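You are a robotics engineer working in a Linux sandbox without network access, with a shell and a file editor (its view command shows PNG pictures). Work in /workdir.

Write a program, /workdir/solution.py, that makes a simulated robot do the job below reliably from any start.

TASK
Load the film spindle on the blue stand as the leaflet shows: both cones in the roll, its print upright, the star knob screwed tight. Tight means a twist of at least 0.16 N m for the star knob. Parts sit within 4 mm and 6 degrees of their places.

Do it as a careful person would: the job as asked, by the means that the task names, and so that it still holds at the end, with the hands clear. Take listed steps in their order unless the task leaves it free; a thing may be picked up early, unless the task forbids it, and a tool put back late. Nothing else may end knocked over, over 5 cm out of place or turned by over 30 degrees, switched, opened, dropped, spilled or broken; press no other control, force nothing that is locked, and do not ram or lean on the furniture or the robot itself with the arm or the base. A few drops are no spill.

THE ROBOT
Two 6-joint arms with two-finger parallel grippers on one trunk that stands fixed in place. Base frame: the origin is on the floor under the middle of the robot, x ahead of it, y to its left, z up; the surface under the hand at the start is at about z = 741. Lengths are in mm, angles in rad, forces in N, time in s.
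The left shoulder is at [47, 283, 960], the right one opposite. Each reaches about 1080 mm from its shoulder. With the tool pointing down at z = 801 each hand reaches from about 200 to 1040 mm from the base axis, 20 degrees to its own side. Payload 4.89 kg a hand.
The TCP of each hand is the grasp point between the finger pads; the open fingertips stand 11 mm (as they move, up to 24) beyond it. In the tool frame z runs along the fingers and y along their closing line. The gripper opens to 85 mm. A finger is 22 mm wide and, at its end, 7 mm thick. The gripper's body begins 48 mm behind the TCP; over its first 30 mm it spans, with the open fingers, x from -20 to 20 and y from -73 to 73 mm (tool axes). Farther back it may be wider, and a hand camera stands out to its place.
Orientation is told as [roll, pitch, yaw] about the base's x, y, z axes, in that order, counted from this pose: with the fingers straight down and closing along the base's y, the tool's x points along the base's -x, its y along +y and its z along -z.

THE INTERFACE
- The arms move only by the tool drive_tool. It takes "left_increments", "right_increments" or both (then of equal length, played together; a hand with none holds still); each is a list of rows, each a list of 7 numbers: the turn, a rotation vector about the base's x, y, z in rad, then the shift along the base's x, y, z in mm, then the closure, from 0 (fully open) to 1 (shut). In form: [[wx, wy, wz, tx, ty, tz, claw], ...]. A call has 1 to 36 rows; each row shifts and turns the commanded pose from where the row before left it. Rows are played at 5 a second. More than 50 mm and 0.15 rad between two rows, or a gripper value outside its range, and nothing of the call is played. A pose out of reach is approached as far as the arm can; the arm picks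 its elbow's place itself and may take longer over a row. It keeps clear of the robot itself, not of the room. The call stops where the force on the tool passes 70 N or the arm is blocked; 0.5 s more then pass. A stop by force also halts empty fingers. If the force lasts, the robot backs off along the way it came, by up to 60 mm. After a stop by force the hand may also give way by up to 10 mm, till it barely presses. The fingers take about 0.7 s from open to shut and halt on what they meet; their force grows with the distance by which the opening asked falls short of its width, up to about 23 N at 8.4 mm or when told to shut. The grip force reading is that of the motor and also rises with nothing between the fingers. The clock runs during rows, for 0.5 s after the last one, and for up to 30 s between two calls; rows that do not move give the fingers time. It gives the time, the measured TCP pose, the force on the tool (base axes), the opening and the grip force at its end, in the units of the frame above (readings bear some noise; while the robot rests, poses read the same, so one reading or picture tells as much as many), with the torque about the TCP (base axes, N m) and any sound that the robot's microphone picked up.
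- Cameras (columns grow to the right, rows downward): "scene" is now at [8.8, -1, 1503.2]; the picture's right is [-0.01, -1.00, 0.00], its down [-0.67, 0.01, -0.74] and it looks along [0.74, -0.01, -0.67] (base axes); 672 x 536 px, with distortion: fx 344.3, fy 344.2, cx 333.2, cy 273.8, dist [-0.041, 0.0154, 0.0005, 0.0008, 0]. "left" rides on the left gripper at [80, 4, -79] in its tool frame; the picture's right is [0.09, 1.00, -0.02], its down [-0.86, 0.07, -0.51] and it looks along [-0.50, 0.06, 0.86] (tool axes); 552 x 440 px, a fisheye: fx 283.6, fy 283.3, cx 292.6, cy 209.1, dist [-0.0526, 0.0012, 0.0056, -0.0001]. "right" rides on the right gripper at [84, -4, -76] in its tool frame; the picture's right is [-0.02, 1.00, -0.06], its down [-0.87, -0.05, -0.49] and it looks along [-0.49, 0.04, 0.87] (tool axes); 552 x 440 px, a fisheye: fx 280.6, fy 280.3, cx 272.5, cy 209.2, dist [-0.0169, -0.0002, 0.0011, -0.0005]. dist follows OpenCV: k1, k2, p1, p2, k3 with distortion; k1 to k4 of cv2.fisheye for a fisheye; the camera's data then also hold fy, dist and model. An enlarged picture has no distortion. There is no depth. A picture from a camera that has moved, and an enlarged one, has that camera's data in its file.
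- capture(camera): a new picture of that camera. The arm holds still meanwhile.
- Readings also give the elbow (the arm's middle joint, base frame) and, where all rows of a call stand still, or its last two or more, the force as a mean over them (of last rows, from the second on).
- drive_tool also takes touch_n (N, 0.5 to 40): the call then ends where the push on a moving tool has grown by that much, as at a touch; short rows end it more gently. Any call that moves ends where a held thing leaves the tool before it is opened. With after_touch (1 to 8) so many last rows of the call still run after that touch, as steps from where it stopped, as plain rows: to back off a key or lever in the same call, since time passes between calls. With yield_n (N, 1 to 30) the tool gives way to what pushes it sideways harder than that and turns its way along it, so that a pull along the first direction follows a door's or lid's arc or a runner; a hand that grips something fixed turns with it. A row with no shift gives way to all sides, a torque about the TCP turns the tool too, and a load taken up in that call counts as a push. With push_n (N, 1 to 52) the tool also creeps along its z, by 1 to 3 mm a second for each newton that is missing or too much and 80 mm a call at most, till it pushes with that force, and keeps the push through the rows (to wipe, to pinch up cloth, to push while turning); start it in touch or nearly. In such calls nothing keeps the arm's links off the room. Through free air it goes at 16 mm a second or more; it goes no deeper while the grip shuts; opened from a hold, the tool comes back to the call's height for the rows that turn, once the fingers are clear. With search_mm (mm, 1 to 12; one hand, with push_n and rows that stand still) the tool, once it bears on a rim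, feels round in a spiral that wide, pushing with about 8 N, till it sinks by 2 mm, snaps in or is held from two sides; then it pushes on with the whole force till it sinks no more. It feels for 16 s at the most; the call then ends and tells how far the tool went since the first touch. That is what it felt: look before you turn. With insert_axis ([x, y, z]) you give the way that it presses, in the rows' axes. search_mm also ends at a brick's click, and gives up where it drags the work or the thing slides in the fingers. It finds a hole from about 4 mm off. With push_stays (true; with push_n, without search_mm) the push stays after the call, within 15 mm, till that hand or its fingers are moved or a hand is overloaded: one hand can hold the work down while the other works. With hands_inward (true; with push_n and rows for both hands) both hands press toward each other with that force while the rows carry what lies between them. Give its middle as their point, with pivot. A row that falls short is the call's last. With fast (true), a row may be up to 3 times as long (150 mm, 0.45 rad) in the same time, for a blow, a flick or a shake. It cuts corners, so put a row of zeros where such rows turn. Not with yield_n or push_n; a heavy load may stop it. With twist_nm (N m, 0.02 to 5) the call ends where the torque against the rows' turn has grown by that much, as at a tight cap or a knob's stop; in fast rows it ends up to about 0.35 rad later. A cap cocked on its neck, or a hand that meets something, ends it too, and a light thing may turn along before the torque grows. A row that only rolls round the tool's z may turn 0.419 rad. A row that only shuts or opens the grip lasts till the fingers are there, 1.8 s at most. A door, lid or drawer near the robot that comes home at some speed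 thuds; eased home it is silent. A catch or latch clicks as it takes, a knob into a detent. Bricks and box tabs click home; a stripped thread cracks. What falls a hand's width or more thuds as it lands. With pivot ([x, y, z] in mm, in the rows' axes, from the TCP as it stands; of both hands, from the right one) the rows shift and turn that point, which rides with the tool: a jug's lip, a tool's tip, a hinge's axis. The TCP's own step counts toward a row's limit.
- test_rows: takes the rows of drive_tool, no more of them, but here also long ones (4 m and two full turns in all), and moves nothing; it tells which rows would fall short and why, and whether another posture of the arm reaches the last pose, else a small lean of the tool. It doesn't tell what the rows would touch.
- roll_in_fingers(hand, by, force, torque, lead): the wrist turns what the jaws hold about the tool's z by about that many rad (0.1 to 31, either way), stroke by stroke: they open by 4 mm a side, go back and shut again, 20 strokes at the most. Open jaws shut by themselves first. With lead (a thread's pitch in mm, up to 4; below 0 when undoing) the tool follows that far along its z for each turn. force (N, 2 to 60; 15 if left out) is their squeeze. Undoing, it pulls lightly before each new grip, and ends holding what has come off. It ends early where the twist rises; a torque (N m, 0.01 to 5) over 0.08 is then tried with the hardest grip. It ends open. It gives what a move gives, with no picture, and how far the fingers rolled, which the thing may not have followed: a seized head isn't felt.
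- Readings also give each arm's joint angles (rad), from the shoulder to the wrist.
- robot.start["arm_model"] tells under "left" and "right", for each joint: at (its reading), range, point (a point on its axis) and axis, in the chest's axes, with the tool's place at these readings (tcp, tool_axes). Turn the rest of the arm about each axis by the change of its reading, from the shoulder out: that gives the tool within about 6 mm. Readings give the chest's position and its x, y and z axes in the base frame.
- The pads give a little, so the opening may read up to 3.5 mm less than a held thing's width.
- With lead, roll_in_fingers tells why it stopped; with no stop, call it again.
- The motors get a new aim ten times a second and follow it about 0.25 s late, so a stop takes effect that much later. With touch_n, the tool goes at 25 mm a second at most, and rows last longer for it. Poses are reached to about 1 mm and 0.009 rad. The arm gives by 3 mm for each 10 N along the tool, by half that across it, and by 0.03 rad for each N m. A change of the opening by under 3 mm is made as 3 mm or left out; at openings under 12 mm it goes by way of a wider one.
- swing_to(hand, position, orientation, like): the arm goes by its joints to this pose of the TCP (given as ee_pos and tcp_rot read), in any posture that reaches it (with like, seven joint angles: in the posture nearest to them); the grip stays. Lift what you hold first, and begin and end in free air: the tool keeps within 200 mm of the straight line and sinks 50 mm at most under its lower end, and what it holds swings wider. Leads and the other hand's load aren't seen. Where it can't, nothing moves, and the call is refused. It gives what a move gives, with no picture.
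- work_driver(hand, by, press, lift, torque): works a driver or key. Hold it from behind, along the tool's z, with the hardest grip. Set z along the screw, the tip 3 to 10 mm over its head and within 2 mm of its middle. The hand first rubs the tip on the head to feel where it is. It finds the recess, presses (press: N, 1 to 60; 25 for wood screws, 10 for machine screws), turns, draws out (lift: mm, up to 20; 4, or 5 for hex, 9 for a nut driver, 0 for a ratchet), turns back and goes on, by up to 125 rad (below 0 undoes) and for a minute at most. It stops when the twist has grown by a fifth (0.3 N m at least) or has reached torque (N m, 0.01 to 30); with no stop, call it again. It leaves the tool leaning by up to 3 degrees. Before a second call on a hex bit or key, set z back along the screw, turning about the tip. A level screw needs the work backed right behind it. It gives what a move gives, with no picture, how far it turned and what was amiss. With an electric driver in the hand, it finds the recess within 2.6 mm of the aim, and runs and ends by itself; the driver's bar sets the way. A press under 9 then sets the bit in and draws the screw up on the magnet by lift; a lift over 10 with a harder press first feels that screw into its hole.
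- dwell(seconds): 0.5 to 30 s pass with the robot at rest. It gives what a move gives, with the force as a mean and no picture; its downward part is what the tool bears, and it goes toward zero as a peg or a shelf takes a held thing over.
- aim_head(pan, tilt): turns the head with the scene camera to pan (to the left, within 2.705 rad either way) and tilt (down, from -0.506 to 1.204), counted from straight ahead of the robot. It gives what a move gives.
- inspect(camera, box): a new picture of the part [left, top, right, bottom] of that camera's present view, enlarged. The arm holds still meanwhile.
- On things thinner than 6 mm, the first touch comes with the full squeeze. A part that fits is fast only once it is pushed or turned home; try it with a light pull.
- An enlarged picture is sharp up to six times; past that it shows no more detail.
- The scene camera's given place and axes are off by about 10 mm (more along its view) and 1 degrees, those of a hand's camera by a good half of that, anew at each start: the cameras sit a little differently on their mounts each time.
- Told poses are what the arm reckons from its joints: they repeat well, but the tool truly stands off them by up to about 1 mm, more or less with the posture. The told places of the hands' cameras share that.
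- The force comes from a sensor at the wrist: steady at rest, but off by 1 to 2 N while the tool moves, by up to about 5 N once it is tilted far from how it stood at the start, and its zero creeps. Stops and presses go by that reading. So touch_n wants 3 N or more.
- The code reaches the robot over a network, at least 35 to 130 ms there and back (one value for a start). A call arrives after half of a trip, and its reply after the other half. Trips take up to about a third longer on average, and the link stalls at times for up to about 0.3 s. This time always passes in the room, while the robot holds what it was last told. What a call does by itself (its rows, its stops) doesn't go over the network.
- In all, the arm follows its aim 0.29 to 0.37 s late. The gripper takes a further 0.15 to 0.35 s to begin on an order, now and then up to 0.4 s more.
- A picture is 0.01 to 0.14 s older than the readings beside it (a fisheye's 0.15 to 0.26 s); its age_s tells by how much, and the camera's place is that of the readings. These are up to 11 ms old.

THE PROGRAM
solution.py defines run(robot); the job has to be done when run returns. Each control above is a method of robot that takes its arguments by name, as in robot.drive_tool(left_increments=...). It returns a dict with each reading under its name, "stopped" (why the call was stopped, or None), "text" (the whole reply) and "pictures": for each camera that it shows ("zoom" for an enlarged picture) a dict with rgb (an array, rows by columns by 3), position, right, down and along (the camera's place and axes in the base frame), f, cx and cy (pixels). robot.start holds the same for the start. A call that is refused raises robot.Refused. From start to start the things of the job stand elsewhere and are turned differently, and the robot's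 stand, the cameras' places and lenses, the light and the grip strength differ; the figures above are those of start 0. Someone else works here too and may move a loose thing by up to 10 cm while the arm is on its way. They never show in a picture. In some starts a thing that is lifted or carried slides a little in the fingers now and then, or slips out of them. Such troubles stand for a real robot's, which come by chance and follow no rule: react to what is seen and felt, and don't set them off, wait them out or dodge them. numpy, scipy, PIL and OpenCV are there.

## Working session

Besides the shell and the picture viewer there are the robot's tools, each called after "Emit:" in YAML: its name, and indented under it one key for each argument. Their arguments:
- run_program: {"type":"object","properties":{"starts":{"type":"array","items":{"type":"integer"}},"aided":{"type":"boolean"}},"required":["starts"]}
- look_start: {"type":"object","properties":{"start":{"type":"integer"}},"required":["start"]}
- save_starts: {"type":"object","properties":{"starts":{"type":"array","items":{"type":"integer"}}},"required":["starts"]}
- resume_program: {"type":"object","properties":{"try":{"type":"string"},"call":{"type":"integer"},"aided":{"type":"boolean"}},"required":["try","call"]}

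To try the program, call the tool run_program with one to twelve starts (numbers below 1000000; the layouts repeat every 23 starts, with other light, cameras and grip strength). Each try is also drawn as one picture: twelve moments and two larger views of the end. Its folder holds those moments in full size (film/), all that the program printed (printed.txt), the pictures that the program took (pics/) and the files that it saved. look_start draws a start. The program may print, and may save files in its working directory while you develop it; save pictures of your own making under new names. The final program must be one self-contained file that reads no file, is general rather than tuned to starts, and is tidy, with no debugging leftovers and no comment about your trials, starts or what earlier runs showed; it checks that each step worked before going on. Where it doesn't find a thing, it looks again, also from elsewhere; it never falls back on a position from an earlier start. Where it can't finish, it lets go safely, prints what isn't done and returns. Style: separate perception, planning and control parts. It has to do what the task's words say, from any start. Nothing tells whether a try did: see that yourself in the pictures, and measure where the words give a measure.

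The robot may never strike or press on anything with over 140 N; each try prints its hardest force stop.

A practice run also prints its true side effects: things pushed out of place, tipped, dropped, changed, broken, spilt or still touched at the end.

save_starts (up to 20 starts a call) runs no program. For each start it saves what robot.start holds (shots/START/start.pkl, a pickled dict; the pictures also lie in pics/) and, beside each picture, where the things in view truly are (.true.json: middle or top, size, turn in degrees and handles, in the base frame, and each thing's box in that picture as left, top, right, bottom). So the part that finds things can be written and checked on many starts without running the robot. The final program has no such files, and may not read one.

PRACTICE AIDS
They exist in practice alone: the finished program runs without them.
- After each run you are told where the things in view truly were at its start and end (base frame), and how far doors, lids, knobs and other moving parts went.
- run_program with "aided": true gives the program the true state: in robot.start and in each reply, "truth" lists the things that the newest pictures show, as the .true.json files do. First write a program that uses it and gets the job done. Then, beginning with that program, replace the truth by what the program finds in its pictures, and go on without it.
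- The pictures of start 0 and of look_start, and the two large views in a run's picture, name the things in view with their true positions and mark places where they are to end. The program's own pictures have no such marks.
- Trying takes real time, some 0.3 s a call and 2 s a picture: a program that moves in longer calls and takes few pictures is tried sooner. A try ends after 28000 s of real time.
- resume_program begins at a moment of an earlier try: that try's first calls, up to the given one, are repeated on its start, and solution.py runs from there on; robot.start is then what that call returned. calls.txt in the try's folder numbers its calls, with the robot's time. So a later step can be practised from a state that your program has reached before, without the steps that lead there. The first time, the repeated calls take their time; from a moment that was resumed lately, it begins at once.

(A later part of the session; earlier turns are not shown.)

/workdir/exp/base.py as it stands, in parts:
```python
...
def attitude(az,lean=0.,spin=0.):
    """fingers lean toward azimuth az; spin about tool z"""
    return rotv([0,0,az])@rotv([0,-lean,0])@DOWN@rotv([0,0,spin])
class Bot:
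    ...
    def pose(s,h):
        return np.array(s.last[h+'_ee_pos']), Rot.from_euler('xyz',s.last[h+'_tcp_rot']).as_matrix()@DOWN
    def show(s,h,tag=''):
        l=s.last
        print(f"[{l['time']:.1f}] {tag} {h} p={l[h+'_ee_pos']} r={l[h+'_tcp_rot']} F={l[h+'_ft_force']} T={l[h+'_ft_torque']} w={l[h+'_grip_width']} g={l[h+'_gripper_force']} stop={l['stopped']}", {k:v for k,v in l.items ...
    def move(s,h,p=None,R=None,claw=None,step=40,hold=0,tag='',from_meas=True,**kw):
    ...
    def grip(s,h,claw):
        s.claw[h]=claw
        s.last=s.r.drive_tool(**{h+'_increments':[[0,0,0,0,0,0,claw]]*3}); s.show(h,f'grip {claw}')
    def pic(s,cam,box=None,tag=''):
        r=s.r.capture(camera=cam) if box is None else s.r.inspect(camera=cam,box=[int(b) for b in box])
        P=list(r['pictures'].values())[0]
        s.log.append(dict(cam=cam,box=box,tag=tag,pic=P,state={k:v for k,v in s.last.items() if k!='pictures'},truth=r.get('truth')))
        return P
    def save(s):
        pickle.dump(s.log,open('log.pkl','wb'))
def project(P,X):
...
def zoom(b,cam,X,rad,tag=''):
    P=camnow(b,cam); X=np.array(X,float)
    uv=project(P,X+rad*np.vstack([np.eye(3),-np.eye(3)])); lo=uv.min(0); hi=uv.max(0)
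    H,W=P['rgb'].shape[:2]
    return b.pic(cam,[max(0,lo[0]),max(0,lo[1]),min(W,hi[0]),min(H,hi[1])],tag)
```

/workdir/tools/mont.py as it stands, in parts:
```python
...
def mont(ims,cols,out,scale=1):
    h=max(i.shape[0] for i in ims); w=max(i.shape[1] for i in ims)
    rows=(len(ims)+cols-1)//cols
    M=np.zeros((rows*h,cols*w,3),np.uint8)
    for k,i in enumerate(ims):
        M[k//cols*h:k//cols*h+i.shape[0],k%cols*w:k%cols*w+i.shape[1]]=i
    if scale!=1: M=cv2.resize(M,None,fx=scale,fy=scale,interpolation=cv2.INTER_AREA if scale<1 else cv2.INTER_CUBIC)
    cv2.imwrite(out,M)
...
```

View /workdir/my/m1.png

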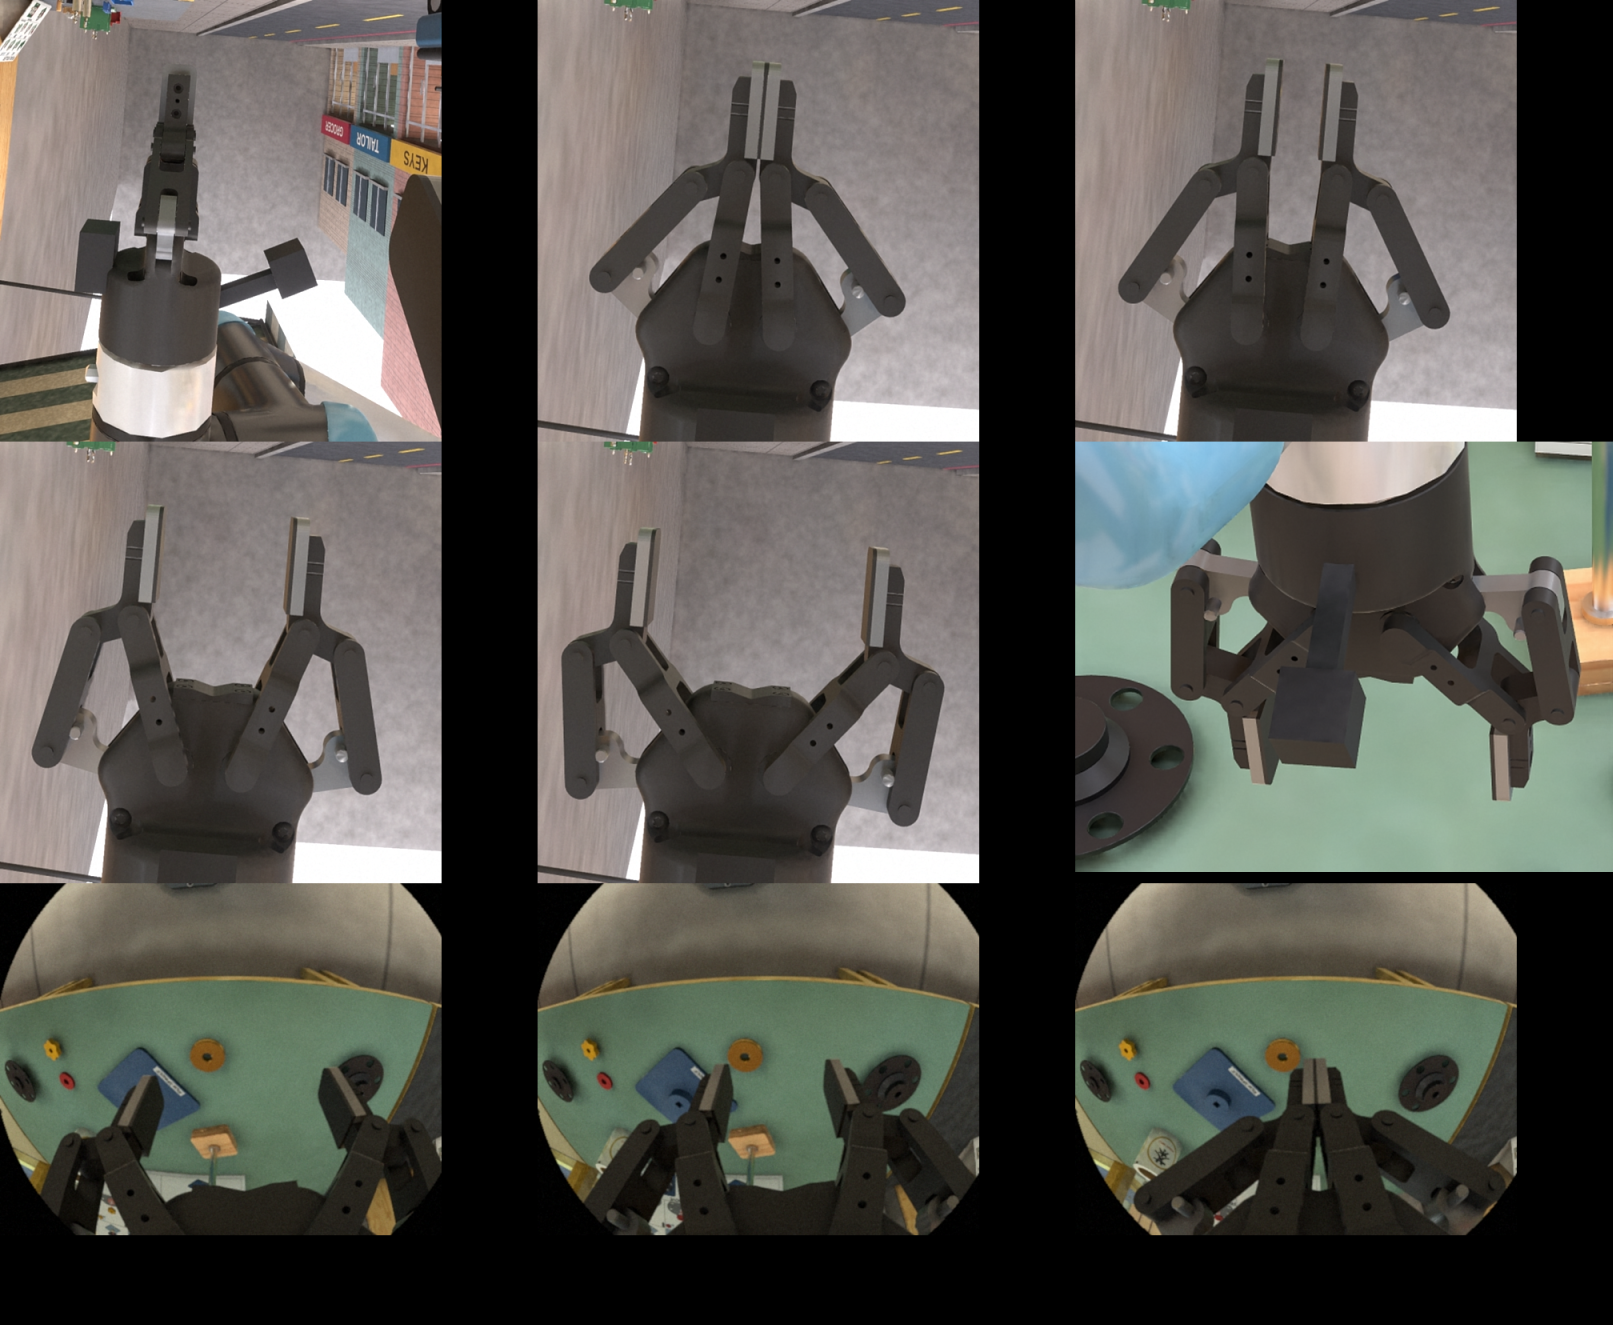

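```bash
cd /workdir; cat > tools/ortho.py <<'E'
import sys; sys.path.insert(0,'/workdir/exp')
from base import *
def ortho(P,o,u,v,ur,vr,k=5,grid=10):
    """picture P resampled on plane o+a*u+b*v (a right, b up)"""
    a=np.arange(ur[0],ur[1],1/k); b=np.arange(vr[1],vr[0],-1/k)
    A,B=np.meshgrid(a,b); X=np.array(o)+A.reshape(-1,1)*np.array(u)+B.reshape(-1,1)*np.array(v)
    uv=project(P,X).astype(np.float32).reshape(*A.shape,2)
    im=cv2.remap(P['rgb'][...,::-1],uv[...,0],uv[...,1],cv2.INTER_CUBIC)
    im=(255*(im/255.)**0.7).astype(np.uint8)
    ov=im.copy()
    for g in range(int(np.ceil(ur[0]/grid))*grid,int(ur[1]),grid):
        x=int(round((g-ur[0])*k)); cv2.line(ov,(x,0),(x,im.shape[0]),(255,255,0),1); cv2.putText(im,str(g),(x+1,12),0,0.38,(0,0,255),1); cv2.putText(ov,str(g),(x+1,12),0,0.38,(0,0,255),1)
    for g in range(int(np.ceil(vr[0]/grid))*grid,int(vr[1]),grid):
        y=int(round((vr[1]-g)*k)); cv2.line(ov,(0,y),(im.shape[1],y),(255,255,0),1); cv2.putText(im,str(g),(1,y-2),0,0.38,(0,0,255),1); cv2.putText(ov,str(g),(1,y-2),0,0.38,(0,0,255),1)
    return cv2.addWeighted(im,0.7,ov,0.3,0)
E
python3 - <<'E'
import sys; sys.path.insert(0,'tools')
from ortho import *; from mont import mont
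L=pickle.load(open('runs/005_start52/log.pkl','rb'))
T={l['tag']+l['cam']:l['pic'] for l in L}
o=[559.7,150,949.6]
mont([ortho(T['sideright'],o,[-1,0,0],[0,0,1],(-80,120),(-40,170),4),ortho(T['front0.8right'],o,[-1,0,0],[0,0,1],(-100,100),(-40,170),4)],2,'my/m1.png')
E
```

```text
(no output)
```

View /workdir/my/m1.png

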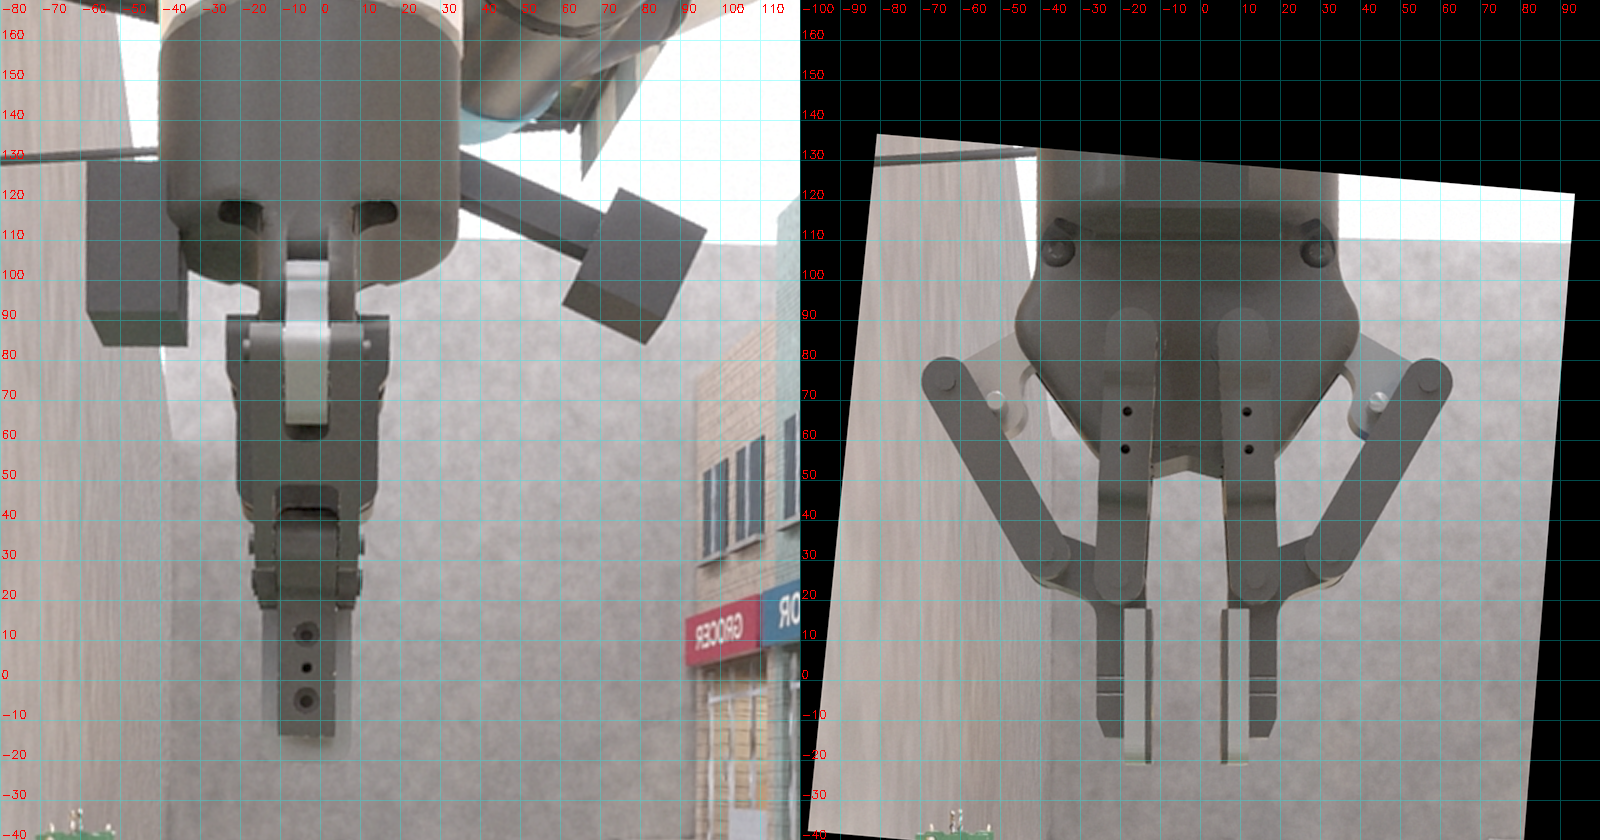

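```bash
cd /workdir; cat > exp/e2.py <<'E'
def run(robot):
    b=Bot(robot); Z=741
    d=np.radians
    def views(h,name,x,y,zc,rad,az,back,side=True):
        a=np.array([np.cos(az),np.sin(az),0]); c=np.array([x,y,Z+zc])
        b.move(h,c+[0,0,zc+90]+a*70,attitude(az,0),hold=2,from_meas=False); zoom(b,h,c,rad,name+'_top')
        b.move(h,c+[0,0,zc+60]-a*20,attitude(az,d(20)),hold=2,from_meas=False); zoom(b,h,c,rad,name+'_obl')
        if side:
            b.move(h,np.array([x,y,Z+110])-a*back,attitude(az,d(42)),from_meas=False)
            b.move(h,np.array([x,y,Z+25])-a*back,None,hold=2,from_meas=False,step=20); zoom(b,h,c,rad,name+'_side')
            b.move(h,np.array([x,y,Z+130])-a*back,None,from_meas=False)
    try:
        views('left','plateA',729,358,18,75,0,90)
        views('left','pulley',654,104,5,35,d(-20),40)
        views('left','stand',735,-22,13,115,d(0),125)
        b.move('left',[560,300,1000],attitude(0),from_meas=False)
        views('right','plateB',694,-397,18,75,0,90)
        views('right','knob',619,-198,10,30,0,35)
        views('right','disc',701,-210,4,30,d(50),35,False)
        views('right','stand2',735,-22,20,35,d(30),35,False)
        b.move('right',[750,-254,1000],attitude(0),from_meas=False)
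        views('right','roll',904,-254,62,85,d(0),35,False)
        b.move('right',[560,-300,1000],attitude(0),from_meas=False)
        # spindle
        az=d(-20); a=np.array([np.cos(az),np.sin(az),0]); R=attitude(az,d(42))
        g=np.array([856,94,880.])-R[:,2]*8
        b.move('left',g-a*80+[0,0,60],R,claw=0.4,from_meas=False)
        b.move('left',g-a*80+[0,0,60],R,hold=2,from_meas=False); zoom(b,'left',[856,94,940],25,'tip_side')
        b.move('left',g-a*80,R,hold=2,from_meas=False); zoom(b,'left',[856,94,765],50,'holder')
        b.move('left',g,R,hold=2,step=20,from_meas=False); b.pic('left')
        b.grip('left',1.0)
        b.move('left',g+[0,0,10],R,step=5,hold=3,from_meas=False)
        b.move('left',g+[0,0,60],R,step=10,hold=3,from_meas=False); zoom(b,'left',[856,94,825],30,'foot_own')
        g2=g+[735-856,-22-94,70]
        b.move('left',g2,R,step=20,hold=3,from_meas=False); zoom(b,'left',[735,-22,835],30,'foot_own2')
        az=d(50); a=np.array([np.cos(az),np.sin(az),0]);
        b.move('right',np.array([735,-22,900])-a*70,attitude(az,d(42)),from_meas=False)
        b.move('right',np.array([735,-22,820])-a*60,attitude(az,d(42)),hold=2,from_meas=False); zoom(b,'right',[735,-22,830],25,'foot_side'); zoom(b,'right',[735,-22,760],30,'boss_side')
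        b.pic('scene')
    finally: b.save()
E
cat exp/base.py exp/e2.py > solution.py
```

```text
(no output)
```

Emit:
run_program:
  starts: [52]
  aided: true

```text
start 52: the program ran to its end; ended at 88 s after 73 calls; force stops 0; side effects: fs spindle is still touched; picture: runs/006_start52/film.png
truly, at the start (base frame, mm): spindle middle [856.0, 94.0, 852.0], turned -78.0 degrees; brass pulley middle [654.0, 104.0, 747.0], turned 145.0 degrees; side plate middle [729.0, 358.0, 760.0], turned -20.0 degrees; printed film roll middle [904.0, -254.0, 803.0], turned -143.0 degrees; side plate middle [694.0, -397.0, 760.0], turned -84.0 degrees; red brake disc middle [701.0, -210.0, 745.0], turned -157.0 degrees; star knob middle [619.0, -198.0, 751.0], turned 174.0 degrees; spindle holder middle [856.0, 94.0, 753.0], turned -76.0 degrees; loading stand middle [735.0, -22.0, 754.0], turned -147.0 degrees
truly, at the end (base frame, mm): spindle middle [736.0, -21.0, 922.0], turned -78.0 degrees; brass pulley middle [654.0, 104.0, 747.0], turned 145.0 degrees; side plate middle [729.0, 358.0, 760.0], turned -20.0 degrees; printed film roll middle [904.0, -254.0, 803.0], turned -143.0 degrees; side plate middle [694.0, -397.0, 760.0], turned -84.0 degrees; red brake disc middle [701.0, -210.0, 745.0], turned -157.0 degrees; star knob middle [619.0, -198.0, 751.0], turned 174.0 degrees; loading stand middle [735.0, -22.0, 754.0], turned -147.0 degrees; spindle holder middle [856.0, 94.0, 753.0], turned -76.0 degrees; film spindle leaflet middle [1120.0, -75.0, 884.0], turned -91.0 degrees
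[0.09, 0.12, 0.07] w=85.2 g=0.0 stop=None {"right joints allow a turn about the tool's z of": [2.967, -2.967]}
[66.5]  ->[ 560. -300. 1000.] right p=[521.2, -299.7, 1006.5] r=[0.002, -0.009, 0.0] F=[0.5, 0.1, 0.0] T=[-0.01, 0.08, 0.02] w=85.2 g=0.0 stop=None {"right joints allow a turn about the tool's z of": [2.967, -2.967]}
[68.7]  ->[775.8 123.2 945.9] left p=[774.7, 124.4, 944.7] r=[-0.002, -0.728, -0.347] F=[-0.9, -0.9, 0.4] T=[0.09, -0.08, 0.12] w=51.2 g=0.2 stop=None {"left joints allow a turn about the tool's z of": [2.793, -3.142]}
[70.0]  ->[775.8 123.2 945.9] left p=[774.8, 124.7, 944.3] r=[-0.004, -0.731, -0.349] F=[-0.9, -0.9, 0.1] T=[0.07, -0.1, 0.13] w=51.2 g=0.0 stop=None {"left joints allow a turn about the tool's z of": [2.793, -3.142]}
[71.6]  ->[775.8 123.2 885.9] left p=[774.7, 124.8, 884.9] r=[-0.004, -0.731, -0.349] F=[-0.8, -1.4, 0.6] T=[0.17, -0.06, 0.18] w=51.2 g=0.1 stop=None {"left joints allow a turn about the tool's z of": [2.793, -3.142]}
[73.6]  ->[851.   95.8 885.9] left p=[850.2, 97.0, 884.4] r=[-0.004, -0.731, -0.349] F=[-0.7, -1.2, 0.6] T=[0.14, -0.01, 0.13] w=51.2 g=0.0 stop=None {"left joints allow a turn about the tool's z of": [2.793, -3.142]}
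[75.8] grip 1.0 left p=[850.1, 96.9, 884.5] r=[-0.005, -0.733, -0.347] F=[-0.8, -1.7, 1.0] T=[0.12, 0.01, 0.14] w=13.2 g=33.9 stop=None {"left joints allow a turn about the tool's z of": [2.793, -3.142]}
[77.5]  ->[851.   95.8 895.9] left p=[850.1, 97.1, 894.5] r=[-0.004, -0.731, -0.349] F=[-1.4, -1.3, -2.7] T=[0.11, -0.16, 0.16] w=13.2 g=33.7 stop=None {"left joints allow a turn about the tool's z of": [2.793, -3.142]}
[79.8]  ->[851.   95.8 945.9] left p=[849.9, 96.7, 945.0] r=[-0.004, -0.731, -0.349] F=[-0.4, -1.3, -2.1] T=[0.13, -0.02, 0.14] w=13.2 g=33.7 stop=None {"left joints allow a turn about the tool's z of": [2.793, -3.142]}
[83.0]  ->[730.  -20.2 955.9] left p=[729.2, -18.9, 954.7] r=[-0.004, -0.731, -0.349] F=[-1.1, -0.8, -2.3] T=[0.1, -0.11, 0.12] w=13.2 g=34.1 stop=None {"left joints allow a turn about the tool's z of": [2.967, -2.967]}
[85.6]  ->[690.  -75.6 900. ] right p=[650.7, -76.3, 906.8] r=[0.002, -0.731, 0.873] F=[0.2, -2.2, 0.9] T=[0.23, 0.09, 0.16] w=85.2 g=0.0 stop=None {"right joints allow a turn about the tool's z of": [3.491, -2.443]}
[87.3]  ->[696.4 -68.  820. ] right p=[657.1, -68.4, 826.7] r=[0.003, -0.735, 0.871] F=[0.3, -1.8, 1.3] T=[0.13, 0.12, 0.18] w=85.2 g=0.1 stop=None {"right joints allow a turn about the tool's z of": [3.491, -2.443]}
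```

```bash
cd /workdir; d=$(ls -d runs/* | tail -1); cut -d'{' -f1 $d/printed.txt | tail -42; python3 - <<E
import sys; sys.path.insert(0,'tools')
from ortho import *; from mont import mont
L=pickle.load(open('$d/log.pkl','rb'))
T={l['tag']:l['pic'] for l in L}
mont([T[k]['rgb'][...,::-1] for k in T if 'side' in k or 'foot' in k or 'holder' in k or k=='stand2_top'],4,'my/m1.png',0.8)
E
```

```text
[5.8]  ->[639. 358. 851.] left p=[638.6, 358.2, 851.1] r=[0.005, -0.729, -0.005] F=[-0.5, -1.6, 0.6] T=[0.17, -0.03, 0.17] w=85.2 g=0.1 stop=None 
[7.9]  ->[639. 358. 766.] left p=[638.9, 358.4, 765.4] r=[0.005, -0.728, -0.003] F=[-1.0, -1.8, 0.5] T=[0.18, -0.06, 0.19] w=85.2 g=0.1 stop=None 
[9.3]  ->[639. 358. 871.] left p=[638.6, 358.4, 870.5] r=[0.005, -0.728, -0.003] F=[-1.0, -1.7, 0.3] T=[0.17, -0.13, 0.17] w=85.2 g=0.0 stop=None 
[12.0]  ->[719.8  80.1 841. ] left p=[719.1, 80.4, 840.0] r=[0.0, 0.0, -0.351] F=[-0.4, -0.2, 0.2] T=[0.03, -0.07, 0.0] w=85.2 g=0.0 stop=None 
[13.8]  ->[635.2 110.8 811. ] left p=[634.4, 111.8, 810.8] r=[0.002, -0.347, -0.351] F=[-0.4, -0.6, 0.1] T=[0.1, -0.05, 0.04] w=85.2 g=0.1 stop=None 
[15.3]  ->[616.4 117.7 851. ] left p=[615.4, 118.1, 849.7] r=[0.0, -0.733, -0.351] F=[-1.0, -1.7, -0.3] T=[0.15, -0.13, 0.2] w=85.2 g=0.0 stop=None 
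[17.4]  ->[616.4 117.7 766. ] left p=[615.9, 118.4, 764.8] r=[-0.002, -0.733, -0.351] F=[-1.2, -1.2, 0.6] T=[0.12, -0.06, 0.17] w=85.2 g=0.3 stop=None 
[18.8]  ->[616.4 117.7 871. ] left p=[615.9, 119.0, 870.0] r=[-0.002, -0.733, -0.351] F=[-1.1, -1.1, 0.6] T=[0.15, -0.07, 0.15] w=85.2 g=0.2 stop=None 
[21.1]  ->[805. -22. 857.] left p=[804.1, -21.2, 856.3] r=[0.002, 0.0, -0.002] F=[-0.2, 0.0, 0.3] T=[0.01, -0.04, 0.0] w=85.2 g=0.0 stop=None 
[22.9]  ->[715. -22. 827.] left p=[714.3, -21.4, 826.5] r=[0.002, -0.348, 0.0] F=[-0.7, -1.5, 0.4] T=[0.22, -0.1, 0.08] w=85.2 g=0.0 stop=None 
[24.3]  ->[610. -22. 851.] left p=[609.4, -21.1, 850.4] r=[-0.001, -0.733, -0.005] F=[0.0, -1.0, 0.8] T=[0.13, 0.05, 0.12] w=85.2 g=0.0 stop=None 
[26.4]  ->[610. -22. 766.] left p=[609.6, -20.9, 765.3] r=[0.002, -0.732, -0.005] F=[-1.0, -1.2, 1.2] T=[0.12, -0.02, 0.15] w=85.2 g=0.0 stop=None 
[27.8]  ->[610. -22. 871.] left p=[608.9, -21.2, 870.2] r=[0.002, -0.731, -0.007] F=[-0.6, -1.6, 0.5] T=[0.17, -0.04, 0.15] w=85.2 g=0.0 stop=None 
[30.2]  ->[ 560.  300. 1000.] left p=[558.2, 301.1, 999.5] r=[0.0, -0.004, -0.005] F=[-0.2, -0.8, 0.1] T=[0.13, -0.02, 0.0] w=85.2 g=0.2 stop=None 
[32.8]  ->[ 764. -397.  867.] right p=[764.2, -397.1, 866.7] r=[0.0, 0.0, 0.0] F=[-0.6, 0.2, 0.2] T=[-0.03, -0.07, 0.0] w=85.2 g=0.2 stop=None 
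[34.5]  ->[ 674. -397.  837.] right p=[674.3, -396.6, 837.0] r=[0.002, -0.351, 0.0] F=[0.5, -0.7, 0.8] T=[0.12, 0.15, 0.04] w=85.2 g=0.0 stop=None 
[35.9]  ->[ 604. -397.  851.] right p=[603.9, -397.1, 850.6] r=[-0.002, -0.735, -0.002] F=[0.4, -1.7, 0.9] T=[0.21, 0.16, 0.19] w=85.2 g=0.2 stop=None 
[38.0]  ->[ 604. -397.  766.] right p=[604.2, -396.8, 765.8] r=[-0.002, -0.735, 0.0] F=[0.0, -1.7, 1.6] T=[0.2, 0.23, 0.19] w=85.2 g=0.0 stop=None 
[39.4]  ->[ 604. -397.  871.] right p=[603.7, -397.2, 870.3] r=[-0.002, -0.735, -0.002] F=[0.0, -1.6, 0.9] T=[0.2, 0.12, 0.17] w=85.2 g=0.0 stop=None 
[41.9]  ->[ 689. -198.  851.] right p=[689.6, -197.1, 851.1] r=[0.0, -0.002, -0.002] F=[-0.4, -0.3, 0.0] T=[0.07, -0.06, 0.01] w=85.2 g=0.1 stop=None 
[43.6]  ->[ 599. -198.  821.] right p=[599.4, -198.0, 821.0] r=[0.002, -0.347, -0.002] F=[0.6, -1.0, 0.7] T=[0.16, 0.15, 0.07] w=85.2 g=0.1 stop=None 
[45.0]  ->[ 584. -198.  851.] right p=[584.3, -197.8, 851.5] r=[0.002, -0.738, 0.0] F=[0.3, -1.8, 0.6] T=[0.24, 0.12, 0.19] w=85.2 g=0.0 stop=None 
[47.1]  ->[ 584. -198.  766.] right p=[584.2, -197.8, 766.3] r=[0.0, -0.735, 0.002] F=[-0.1, -1.8, 1.6] T=[0.23, 0.18, 0.19] w=85.2 g=0.1 stop=None 
[48.5]  ->[ 584. -198.  871.] right p=[584.0, -197.7, 871.2] r=[0.0, -0.735, 0.0] F=[0.1, -1.3, 0.8] T=[0.16, 0.12, 0.13] w=85.2 g=0.1 stop=None 
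[51.4]  ->[ 746.  -156.4  839. ] right p=[746.2, -156.3, 838.6] r=[0.001, 0.0, 0.869] F=[-0.6, 0.1, 0.2] T=[-0.02, -0.08, 0.0] w=85.2 g=0.1 stop=None 
[53.2]  ->[ 688.1 -225.3  809. ] right p=[688.9, -225.1, 809.1] r=[0.005, -0.349, 0.867] F=[0.0, -0.8, 0.6] T=[0.12, 0.03, 0.03] w=85.2 g=0.1 stop=None 
[55.8]  ->[795.6  13.  871. ] right p=[796.0, 13.1, 870.8] r=[-0.003, -0.002, 0.52] F=[0.0, -0.3, -0.4] T=[0.08, -0.01, 0.01] w=85.2 g=0.1 stop=None 
[57.6]  ->[717.7 -32.  841. ] right p=[717.9, -32.2, 840.8] r=[0.002, -0.351, 0.52] F=[0.1, -0.5, 0.8] T=[0.06, 0.07, 0.04] w=85.2 g=0.1 stop=None 
[59.7]  ->[ 750. -254. 1000.] right p=[750.3, -254.6, 1000.0] r=[0.002, 0.0, -0.003] F=[-0.4, 0.4, -0.3] T=[-0.06, -0.03, -0.02] w=85.2 g=0.1 stop=None 
[61.8]  ->[ 974. -254.  955.] right p=[935.5, -254.4, 961.1] r=[0.0, -0.004, -0.003] F=[-0.1, 0.2, 0.1] T=[-0.03, 0.01, 0.0] w=85.2 g=0.1 stop=None 
[63.9]  ->[ 884. -254.  925.] right p=[845.9, -254.8, 932.1] r=[0.0, -0.352, -0.003] F=[0.3, -0.5, 0.7] T=[0.09, 0.12, 0.07] w=85.2 g=0.0 stop=None 
[66.5]  ->[ 560. -300. 1000.] right p=[521.2, -299.7, 1006.5] r=[0.002, -0.009, 0.0] F=[0.5, 0.1, 0.0] T=[-0.01, 0.08, 0.02] w=85.2 g=0.0 stop=None 
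[68.7]  ->[775.8 123.2 945.9] left p=[774.7, 124.4, 944.7] r=[-0.002, -0.728, -0.347] F=[-0.9, -0.9, 0.4] T=[0.09, -0.08, 0.12] w=51.2 g=0.2 stop=None 
[70.0]  ->[775.8 123.2 945.9] left p=[774.8, 124.7, 944.3] r=[-0.004, -0.731, -0.349] F=[-0.9, -0.9, 0.1] T=[0.07, -0.1, 0.13] w=51.2 g=0.0 stop=None 
[71.6]  ->[775.8 123.2 885.9] left p=[774.7, 124.8, 884.9] r=[-0.004, -0.731, -0.349] F=[-0.8, -1.4, 0.6] T=[0.17, -0.06, 0.18] w=51.2 g=0.1 stop=None 
[73.6]  ->[851.   95.8 885.9] left p=[850.2, 97.0, 884.4] r=[-0.004, -0.731, -0.349] F=[-0.7, -1.2, 0.6] T=[0.14, -0.01, 0.13] w=51.2 g=0.0 stop=None 
[75.8] grip 1.0 left p=[850.1, 96.9, 884.5] r=[-0.005, -0.733, -0.347] F=[-0.8, -1.7, 1.0] T=[0.12, 0.01, 0.14] w=13.2 g=33.9 stop=None 
[77.5]  ->[851.   95.8 895.9] left p=[850.1, 97.1, 894.5] r=[-0.004, -0.731, -0.349] F=[-1.4, -1.3, -2.7] T=[0.11, -0.16, 0.16] w=13.2 g=33.7 stop=None 
[79.8]  ->[851.   95.8 945.9] left p=[849.9, 96.7, 945.0] r=[-0.004, -0.731, -0.349] F=[-0.4, -1.3, -2.1] T=[0.13, -0.02, 0.14] w=13.2 g=33.7 stop=None 
[83.0]  ->[730.  -20.2 955.9] left p=[729.2, -18.9, 954.7] r=[-0.004, -0.731, -0.349] F=[-1.1, -0.8, -2.3] T=[0.1, -0.11, 0.12] w=13.2 g=34.1 stop=None 
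[85.6]  ->[690.  -75.6 900. ] right p=[650.7, -76.3, 906.8] r=[0.002, -0.731, 0.873] F=[0.2, -2.2, 0.9] T=[0.23, 0.09, 0.16] w=85.2 g=0.0 stop=None 
[87.3]  ->[696.4 -68.  820. ] right p=[657.1, -68.4, 826.7] r=[0.003, -0.735, 0.871] F=[0.3, -1.8, 1.3] T=[0.13, 0.12, 0.18] w=85.2 g=0.1 stop=None 
```

View /workdir/my/m1.png

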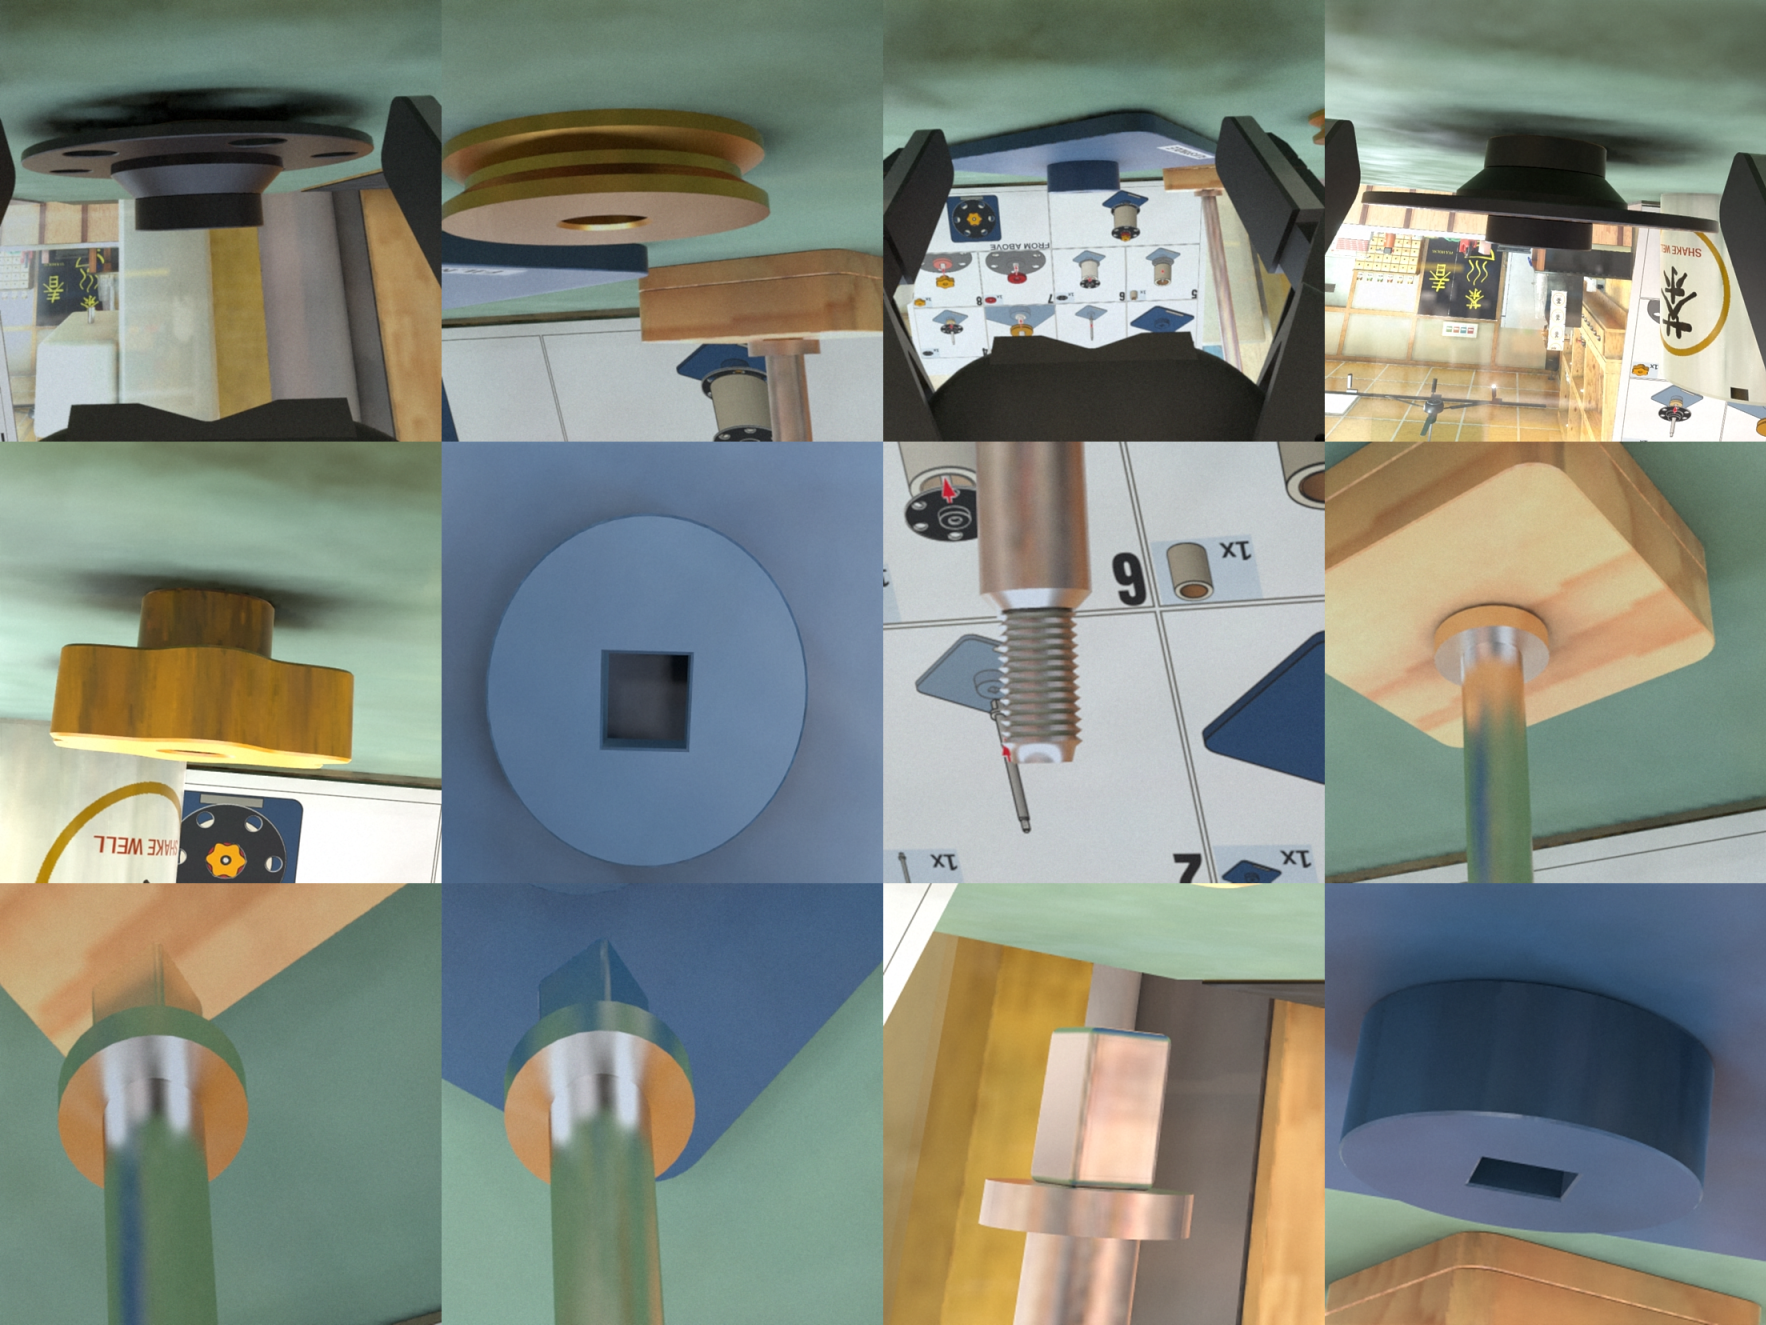

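```bash
cd /workdir; cat > exp/common.py <<'E'
d=np.radians
def tipz(w): return 24-57.15+np.sqrt(57.15**2-((w-12)/2)**2)
def truth(b,name,tilt=None):
    r=b.r.capture(camera='scene')
    out=[t for t in r['truth'] if name in t['name']]
    for t in out: print('   TRUTH',{k:v for k,v in t.items() if k not in('box','size')})
    return out
def corner_tcp(pt,R,w):
    """TCP that puts the pads' lowest corner line on pt"""
    lean=np.arccos(-R[2,2])
    return np.array(pt,float)-R@np.array([11 if lean>0.1 else 0,0,tipz(w)])
def go(b,h,p,R=None,**kw):
    b.move(h,p,R,hold=1,**kw); b.move(h,p,R,hold=1)
def claw(w): return 1-w/85.
UP=np.array([0,0,1.])
def txt(r):
    print('   TEXT',[l for l in r['text'].split('\n') if not l.startswith(('left_','right_','chest','head','time'))])
E
cat > exp/e3.py <<'E'
def run(robot):
    b=Bot(robot); Z=741; S=np.array([735,-22,741.])
    try:
        h='left'
        R=attitude(d(-40),d(42)); a=np.array([np.cos(d(-40)),np.sin(d(-40)),0])
        g=np.array([856,94,880.])-R[:,2]*8
        b.move(h,g-a*70,R,claw=0.4); go(b,h,g,R,step=20); b.grip(h,1.0)
        b.move(h,g+UP*50,R,step=10,hold=2)
        R=attitude(d(-19),d(42)); g=S+UP*(880-741+2)-R[:,2]*8
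        go(b,h,g+UP*25,R,step=25); truth(b,'spindle')
        txt(b.move(h,g-UP*3,R,step=2,touch_n=4)); truth(b,'spindle')
        if b.pose(h)[0][2]>g[2]+5:
            b.last=robot.drive_tool(left_increments=[[0,0,0,0,0,0,1]]*3,push_n=8,search_mm=3,insert_axis=[0,0,-1]); b.show(h,'search'); txt(b.last); truth(b,'spindle')
        zoom(b,h,S+UP*30,35,'seated')
        b.grip(h,0.4); a=np.array([np.cos(d(-19)),np.sin(d(-19)),0])
        b.move(h,g-a*70,R); truth(b,'spindle'); truth(b,'stand')
        for name,c,w,zg,seat in (('pulley',[654,104],51,1.5,33),('plate',[729,358],50,28,44)):
            az=d(-10 if name=='plate' else -25)
            R=attitude(az,d(42)); g=corner_tcp([*c,Z+zg],R,w)
            b.move(h,g+UP*80,R,claw=claw(w+18)); go(b,h,g,R,step=15); b.grip(h,1.0); truth(b,name)
            zoom(b,h,[*c,Z+zg+5],45,name+'_gripped')
            b.move(h,g+UP*30,R,step=10,hold=3)
            b.move(h,g+UP*240,R,hold=3)
            az=d(-25); a=np.array([np.cos(az),np.sin(az),0])
            R=attitude(az,d(42)); g=corner_tcp(S+UP*zg,R,w)
            b.move(h,g+UP*240,R); go(b,h,g+UP*222,R); truth(b,name)
            zoom(b,h,S+UP*220,45,name+'_over'); zoom(b,'scene',S+UP*220,70,name+'_over_scene')
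            txt(b.move(h,g+UP*180,R,step=3,touch_n=4))
            txt(b.move(h,g+UP*100,R,step=5,touch_n=6)); zoom(b,'scene',S+UP*130,130,name+'_mid_scene')
            txt(b.move(h,g+UP*(seat-5),R,step=5,touch_n=6)); truth(b,name); truth(b,'spindle')
            b.grip(h,claw(w+18)); truth(b,name)
            b.move(h,b.pose(h)[0]+UP*20,R); b.move(h,b.pose(h)[0]-a*70+UP*40,R); truth(b,'stand')
            zoom(b,h,S+UP*40,70,name+'_done')
        b.move(h,[560,300,1000],attitude(0),claw=0)
    finally: b.save()
E
cat exp/base.py exp/common.py exp/e3.py > solution.py
cat > tools/last.sh <<'E'
#!/bin/bash
cd /workdir; d=$(ls -d runs/* | tail -1); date; sed -e 's/{"[a-z]* joints allow[^]]*\]//' $d/printed.txt | cut -c1-260; python3 - <<X
import sys; sys.path.insert(0,'tools')
from ortho import *; from mont import mont
L=pickle.load(open('$d/log.pkl','rb'))
ims=[]
for l in L:
    im=l['pic']['rgb'][...,::-1]
    if l['cam']!='scene': im=im[::-1,::-1]
    im=cv2.resize(im,None,fx=480/max(im.shape),fy=480/max(im.shape),interpolation=cv2.INTER_AREA); cv2.putText(im,l['tag'],(3,18),0,0.6,(0,0,255),2); ims.append(im)
mont(ims,${1:-3},'my/m1.png')
X
E
chmod +x tools/last.sh
```

```text
(no output)
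```

Emit:
run_program:
  starts: [52]
  aided: true

```text
start 52: the program ran to its end; ended at 87 s after 68 calls; force stops 0; side effects: none; picture: runs/007_start52/film.png
truly, at the start (base frame, mm): spindle middle [856.0, 94.0, 852.0], turned -78.0 degrees; brass pulley middle [654.0, 104.0, 747.0], turned 145.0 degrees; side plate middle [729.0, 358.0, 760.0], turned -20.0 degrees; printed film roll middle [904.0, -254.0, 803.0], turned -143.0 degrees; side plate middle [694.0, -397.0, 760.0], turned -84.0 degrees; red brake disc middle [701.0, -210.0, 745.0], turned -157.0 degrees; star knob middle [619.0, -198.0, 751.0], turned 174.0 degrees; spindle holder middle [856.0, 94.0, 753.0], turned -76.0 degrees; loading stand middle [735.0, -22.0, 754.0], turned -147.0 degrees
truly, at the end (base frame, mm): spindle middle [735.0, -22.0, 854.0], turned -57.0 degrees; brass pulley middle [735.0, -22.0, 779.0], turned 140.0 degrees; side plate middle [735.0, -22.0, 803.0], turned -35.0 degrees; printed film roll middle [904.0, -254.0, 803.0], turned -143.0 degrees; side plate middle [694.0, -397.0, 760.0], turned -84.0 degrees; red brake disc middle [701.0, -210.0, 745.0], turned -157.0 degrees; star knob middle [619.0, -198.0, 751.0], turned 174.0 degrees; loading stand middle [735.0, -22.0, 754.0], turned -147.0 degrees; spindle holder middle [856.0, 94.0, 753.0], turned -77.0 degrees
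stop=stopped in row 12 (left hand): the force on the tool changed by as much as was asked; the commanded pose now lies on the row's line, as far along as the tool got {"left joints allow a turn about the tool's z of": [2.967, -2.967], 'stopped in row 12 (left hand)': "the force on the tool changed by as much as was asked; the commanded pose now lies on the row's line, as far along as the tool got"}
   TEXT ["left joints allow a turn about the tool's z of: [2.967, -2.967]", "stopped in row 12 (left hand): the force on the tool changed by as much as was asked; the commanded pose now lies on the row's line, as far along as the tool got"]
   TRUTH {'name': 'side plate', 'centre': [735.0, -22.0, 803.0], 'yaw': -35.0, 'tilt': 0, 'foot_top_z': [784.0, 822.0]}
   TRUTH {'name': 'side plate', 'centre': [694.0, -397.0, 760.0], 'yaw': -84.0, 'tilt': 180, 'foot_top_z': [741.0, 778.0]}
   TRUTH {'name': 'spindle', 'centre': [735.0, -22.0, 854.0], 'yaw': -57.0, 'tilt': 0, 'foot_top_z': [750.0, 957.0]}
   TRUTH {'name': 'spindle holder', 'centre': [856.0, 94.0, 753.0], 'yaw': -77.0, 'tilt': 0, 'foot_top_z': [741.0, 766.0]}
   TRUTH {'name': 'film spindle leaflet', 'centre': [1120.0, -75.0, 884.0], 'yaw': -91.0, 'tilt': 0, 'foot_top_z': [741.0, 1027.0]}
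[82.2] grip 0.19999999999999996 left p=[730.2, -20.1, 835.8] r=[0.007, -0.731, -0.438] F=[-1.2, -0.8, -0.1] T=[0.07, -0.14, 0.14] w=68.4 g=0.1 stop=None {"left joints allow a turn about the tool's z of": [2.967, -2.967]}
   TRUTH {'name': 'side plate', 'centre': [735.0, -22.0, 803.0], 'yaw': -35.0, 'tilt': 0, 'foot_top_z': [785.0, 822.0]}
   TRUTH {'name': 'side plate', 'centre': [694.0, -397.0, 760.0], 'yaw': -84.0, 'tilt': 180, 'foot_top_z': [741.0, 778.0]}
[83.2]  ->[730.2 -20.1 855.8] left p=[729.4, -19.1, 855.6] r=[-0.003, -0.733, -0.431] F=[-0.9, -1.0, -0.5] T=[0.08, -0.15, 0.14] w=68.4 g=0.1 stop=None {"left joints allow a turn about the tool's z of": [2.967, -2.967]}
[84.5]  ->[666.   10.5 895.6] left p=[666.6, 10.2, 895.8] r=[-0.004, -0.735, -0.431] F=[-0.6, -0.9, 0.8] T=[0.13, 0.01, 0.12] w=68.4 g=0.0 stop=None {"left joints allow a turn about the tool's z of": [2.967, -2.967]}
   TRUTH {'name': 'loading stand', 'centre': [735.0, -22.0, 754.0], 'yaw': -147.0, 'tilt': 0, 'foot_top_z': [741.0, 768.0]}
[87.3]  ->[ 560.  300. 1000.] left p=[560.1, 299.5, 1000.0] r=[-0.005, 0.0, -0.009] F=[-0.5, -0.3, -0.2] T=[0.06, -0.09, 0.0] w=85.2 g=0.1 stop=None {"left joints allow a turn about the tool's z of": [2.967, -2.967]}
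```

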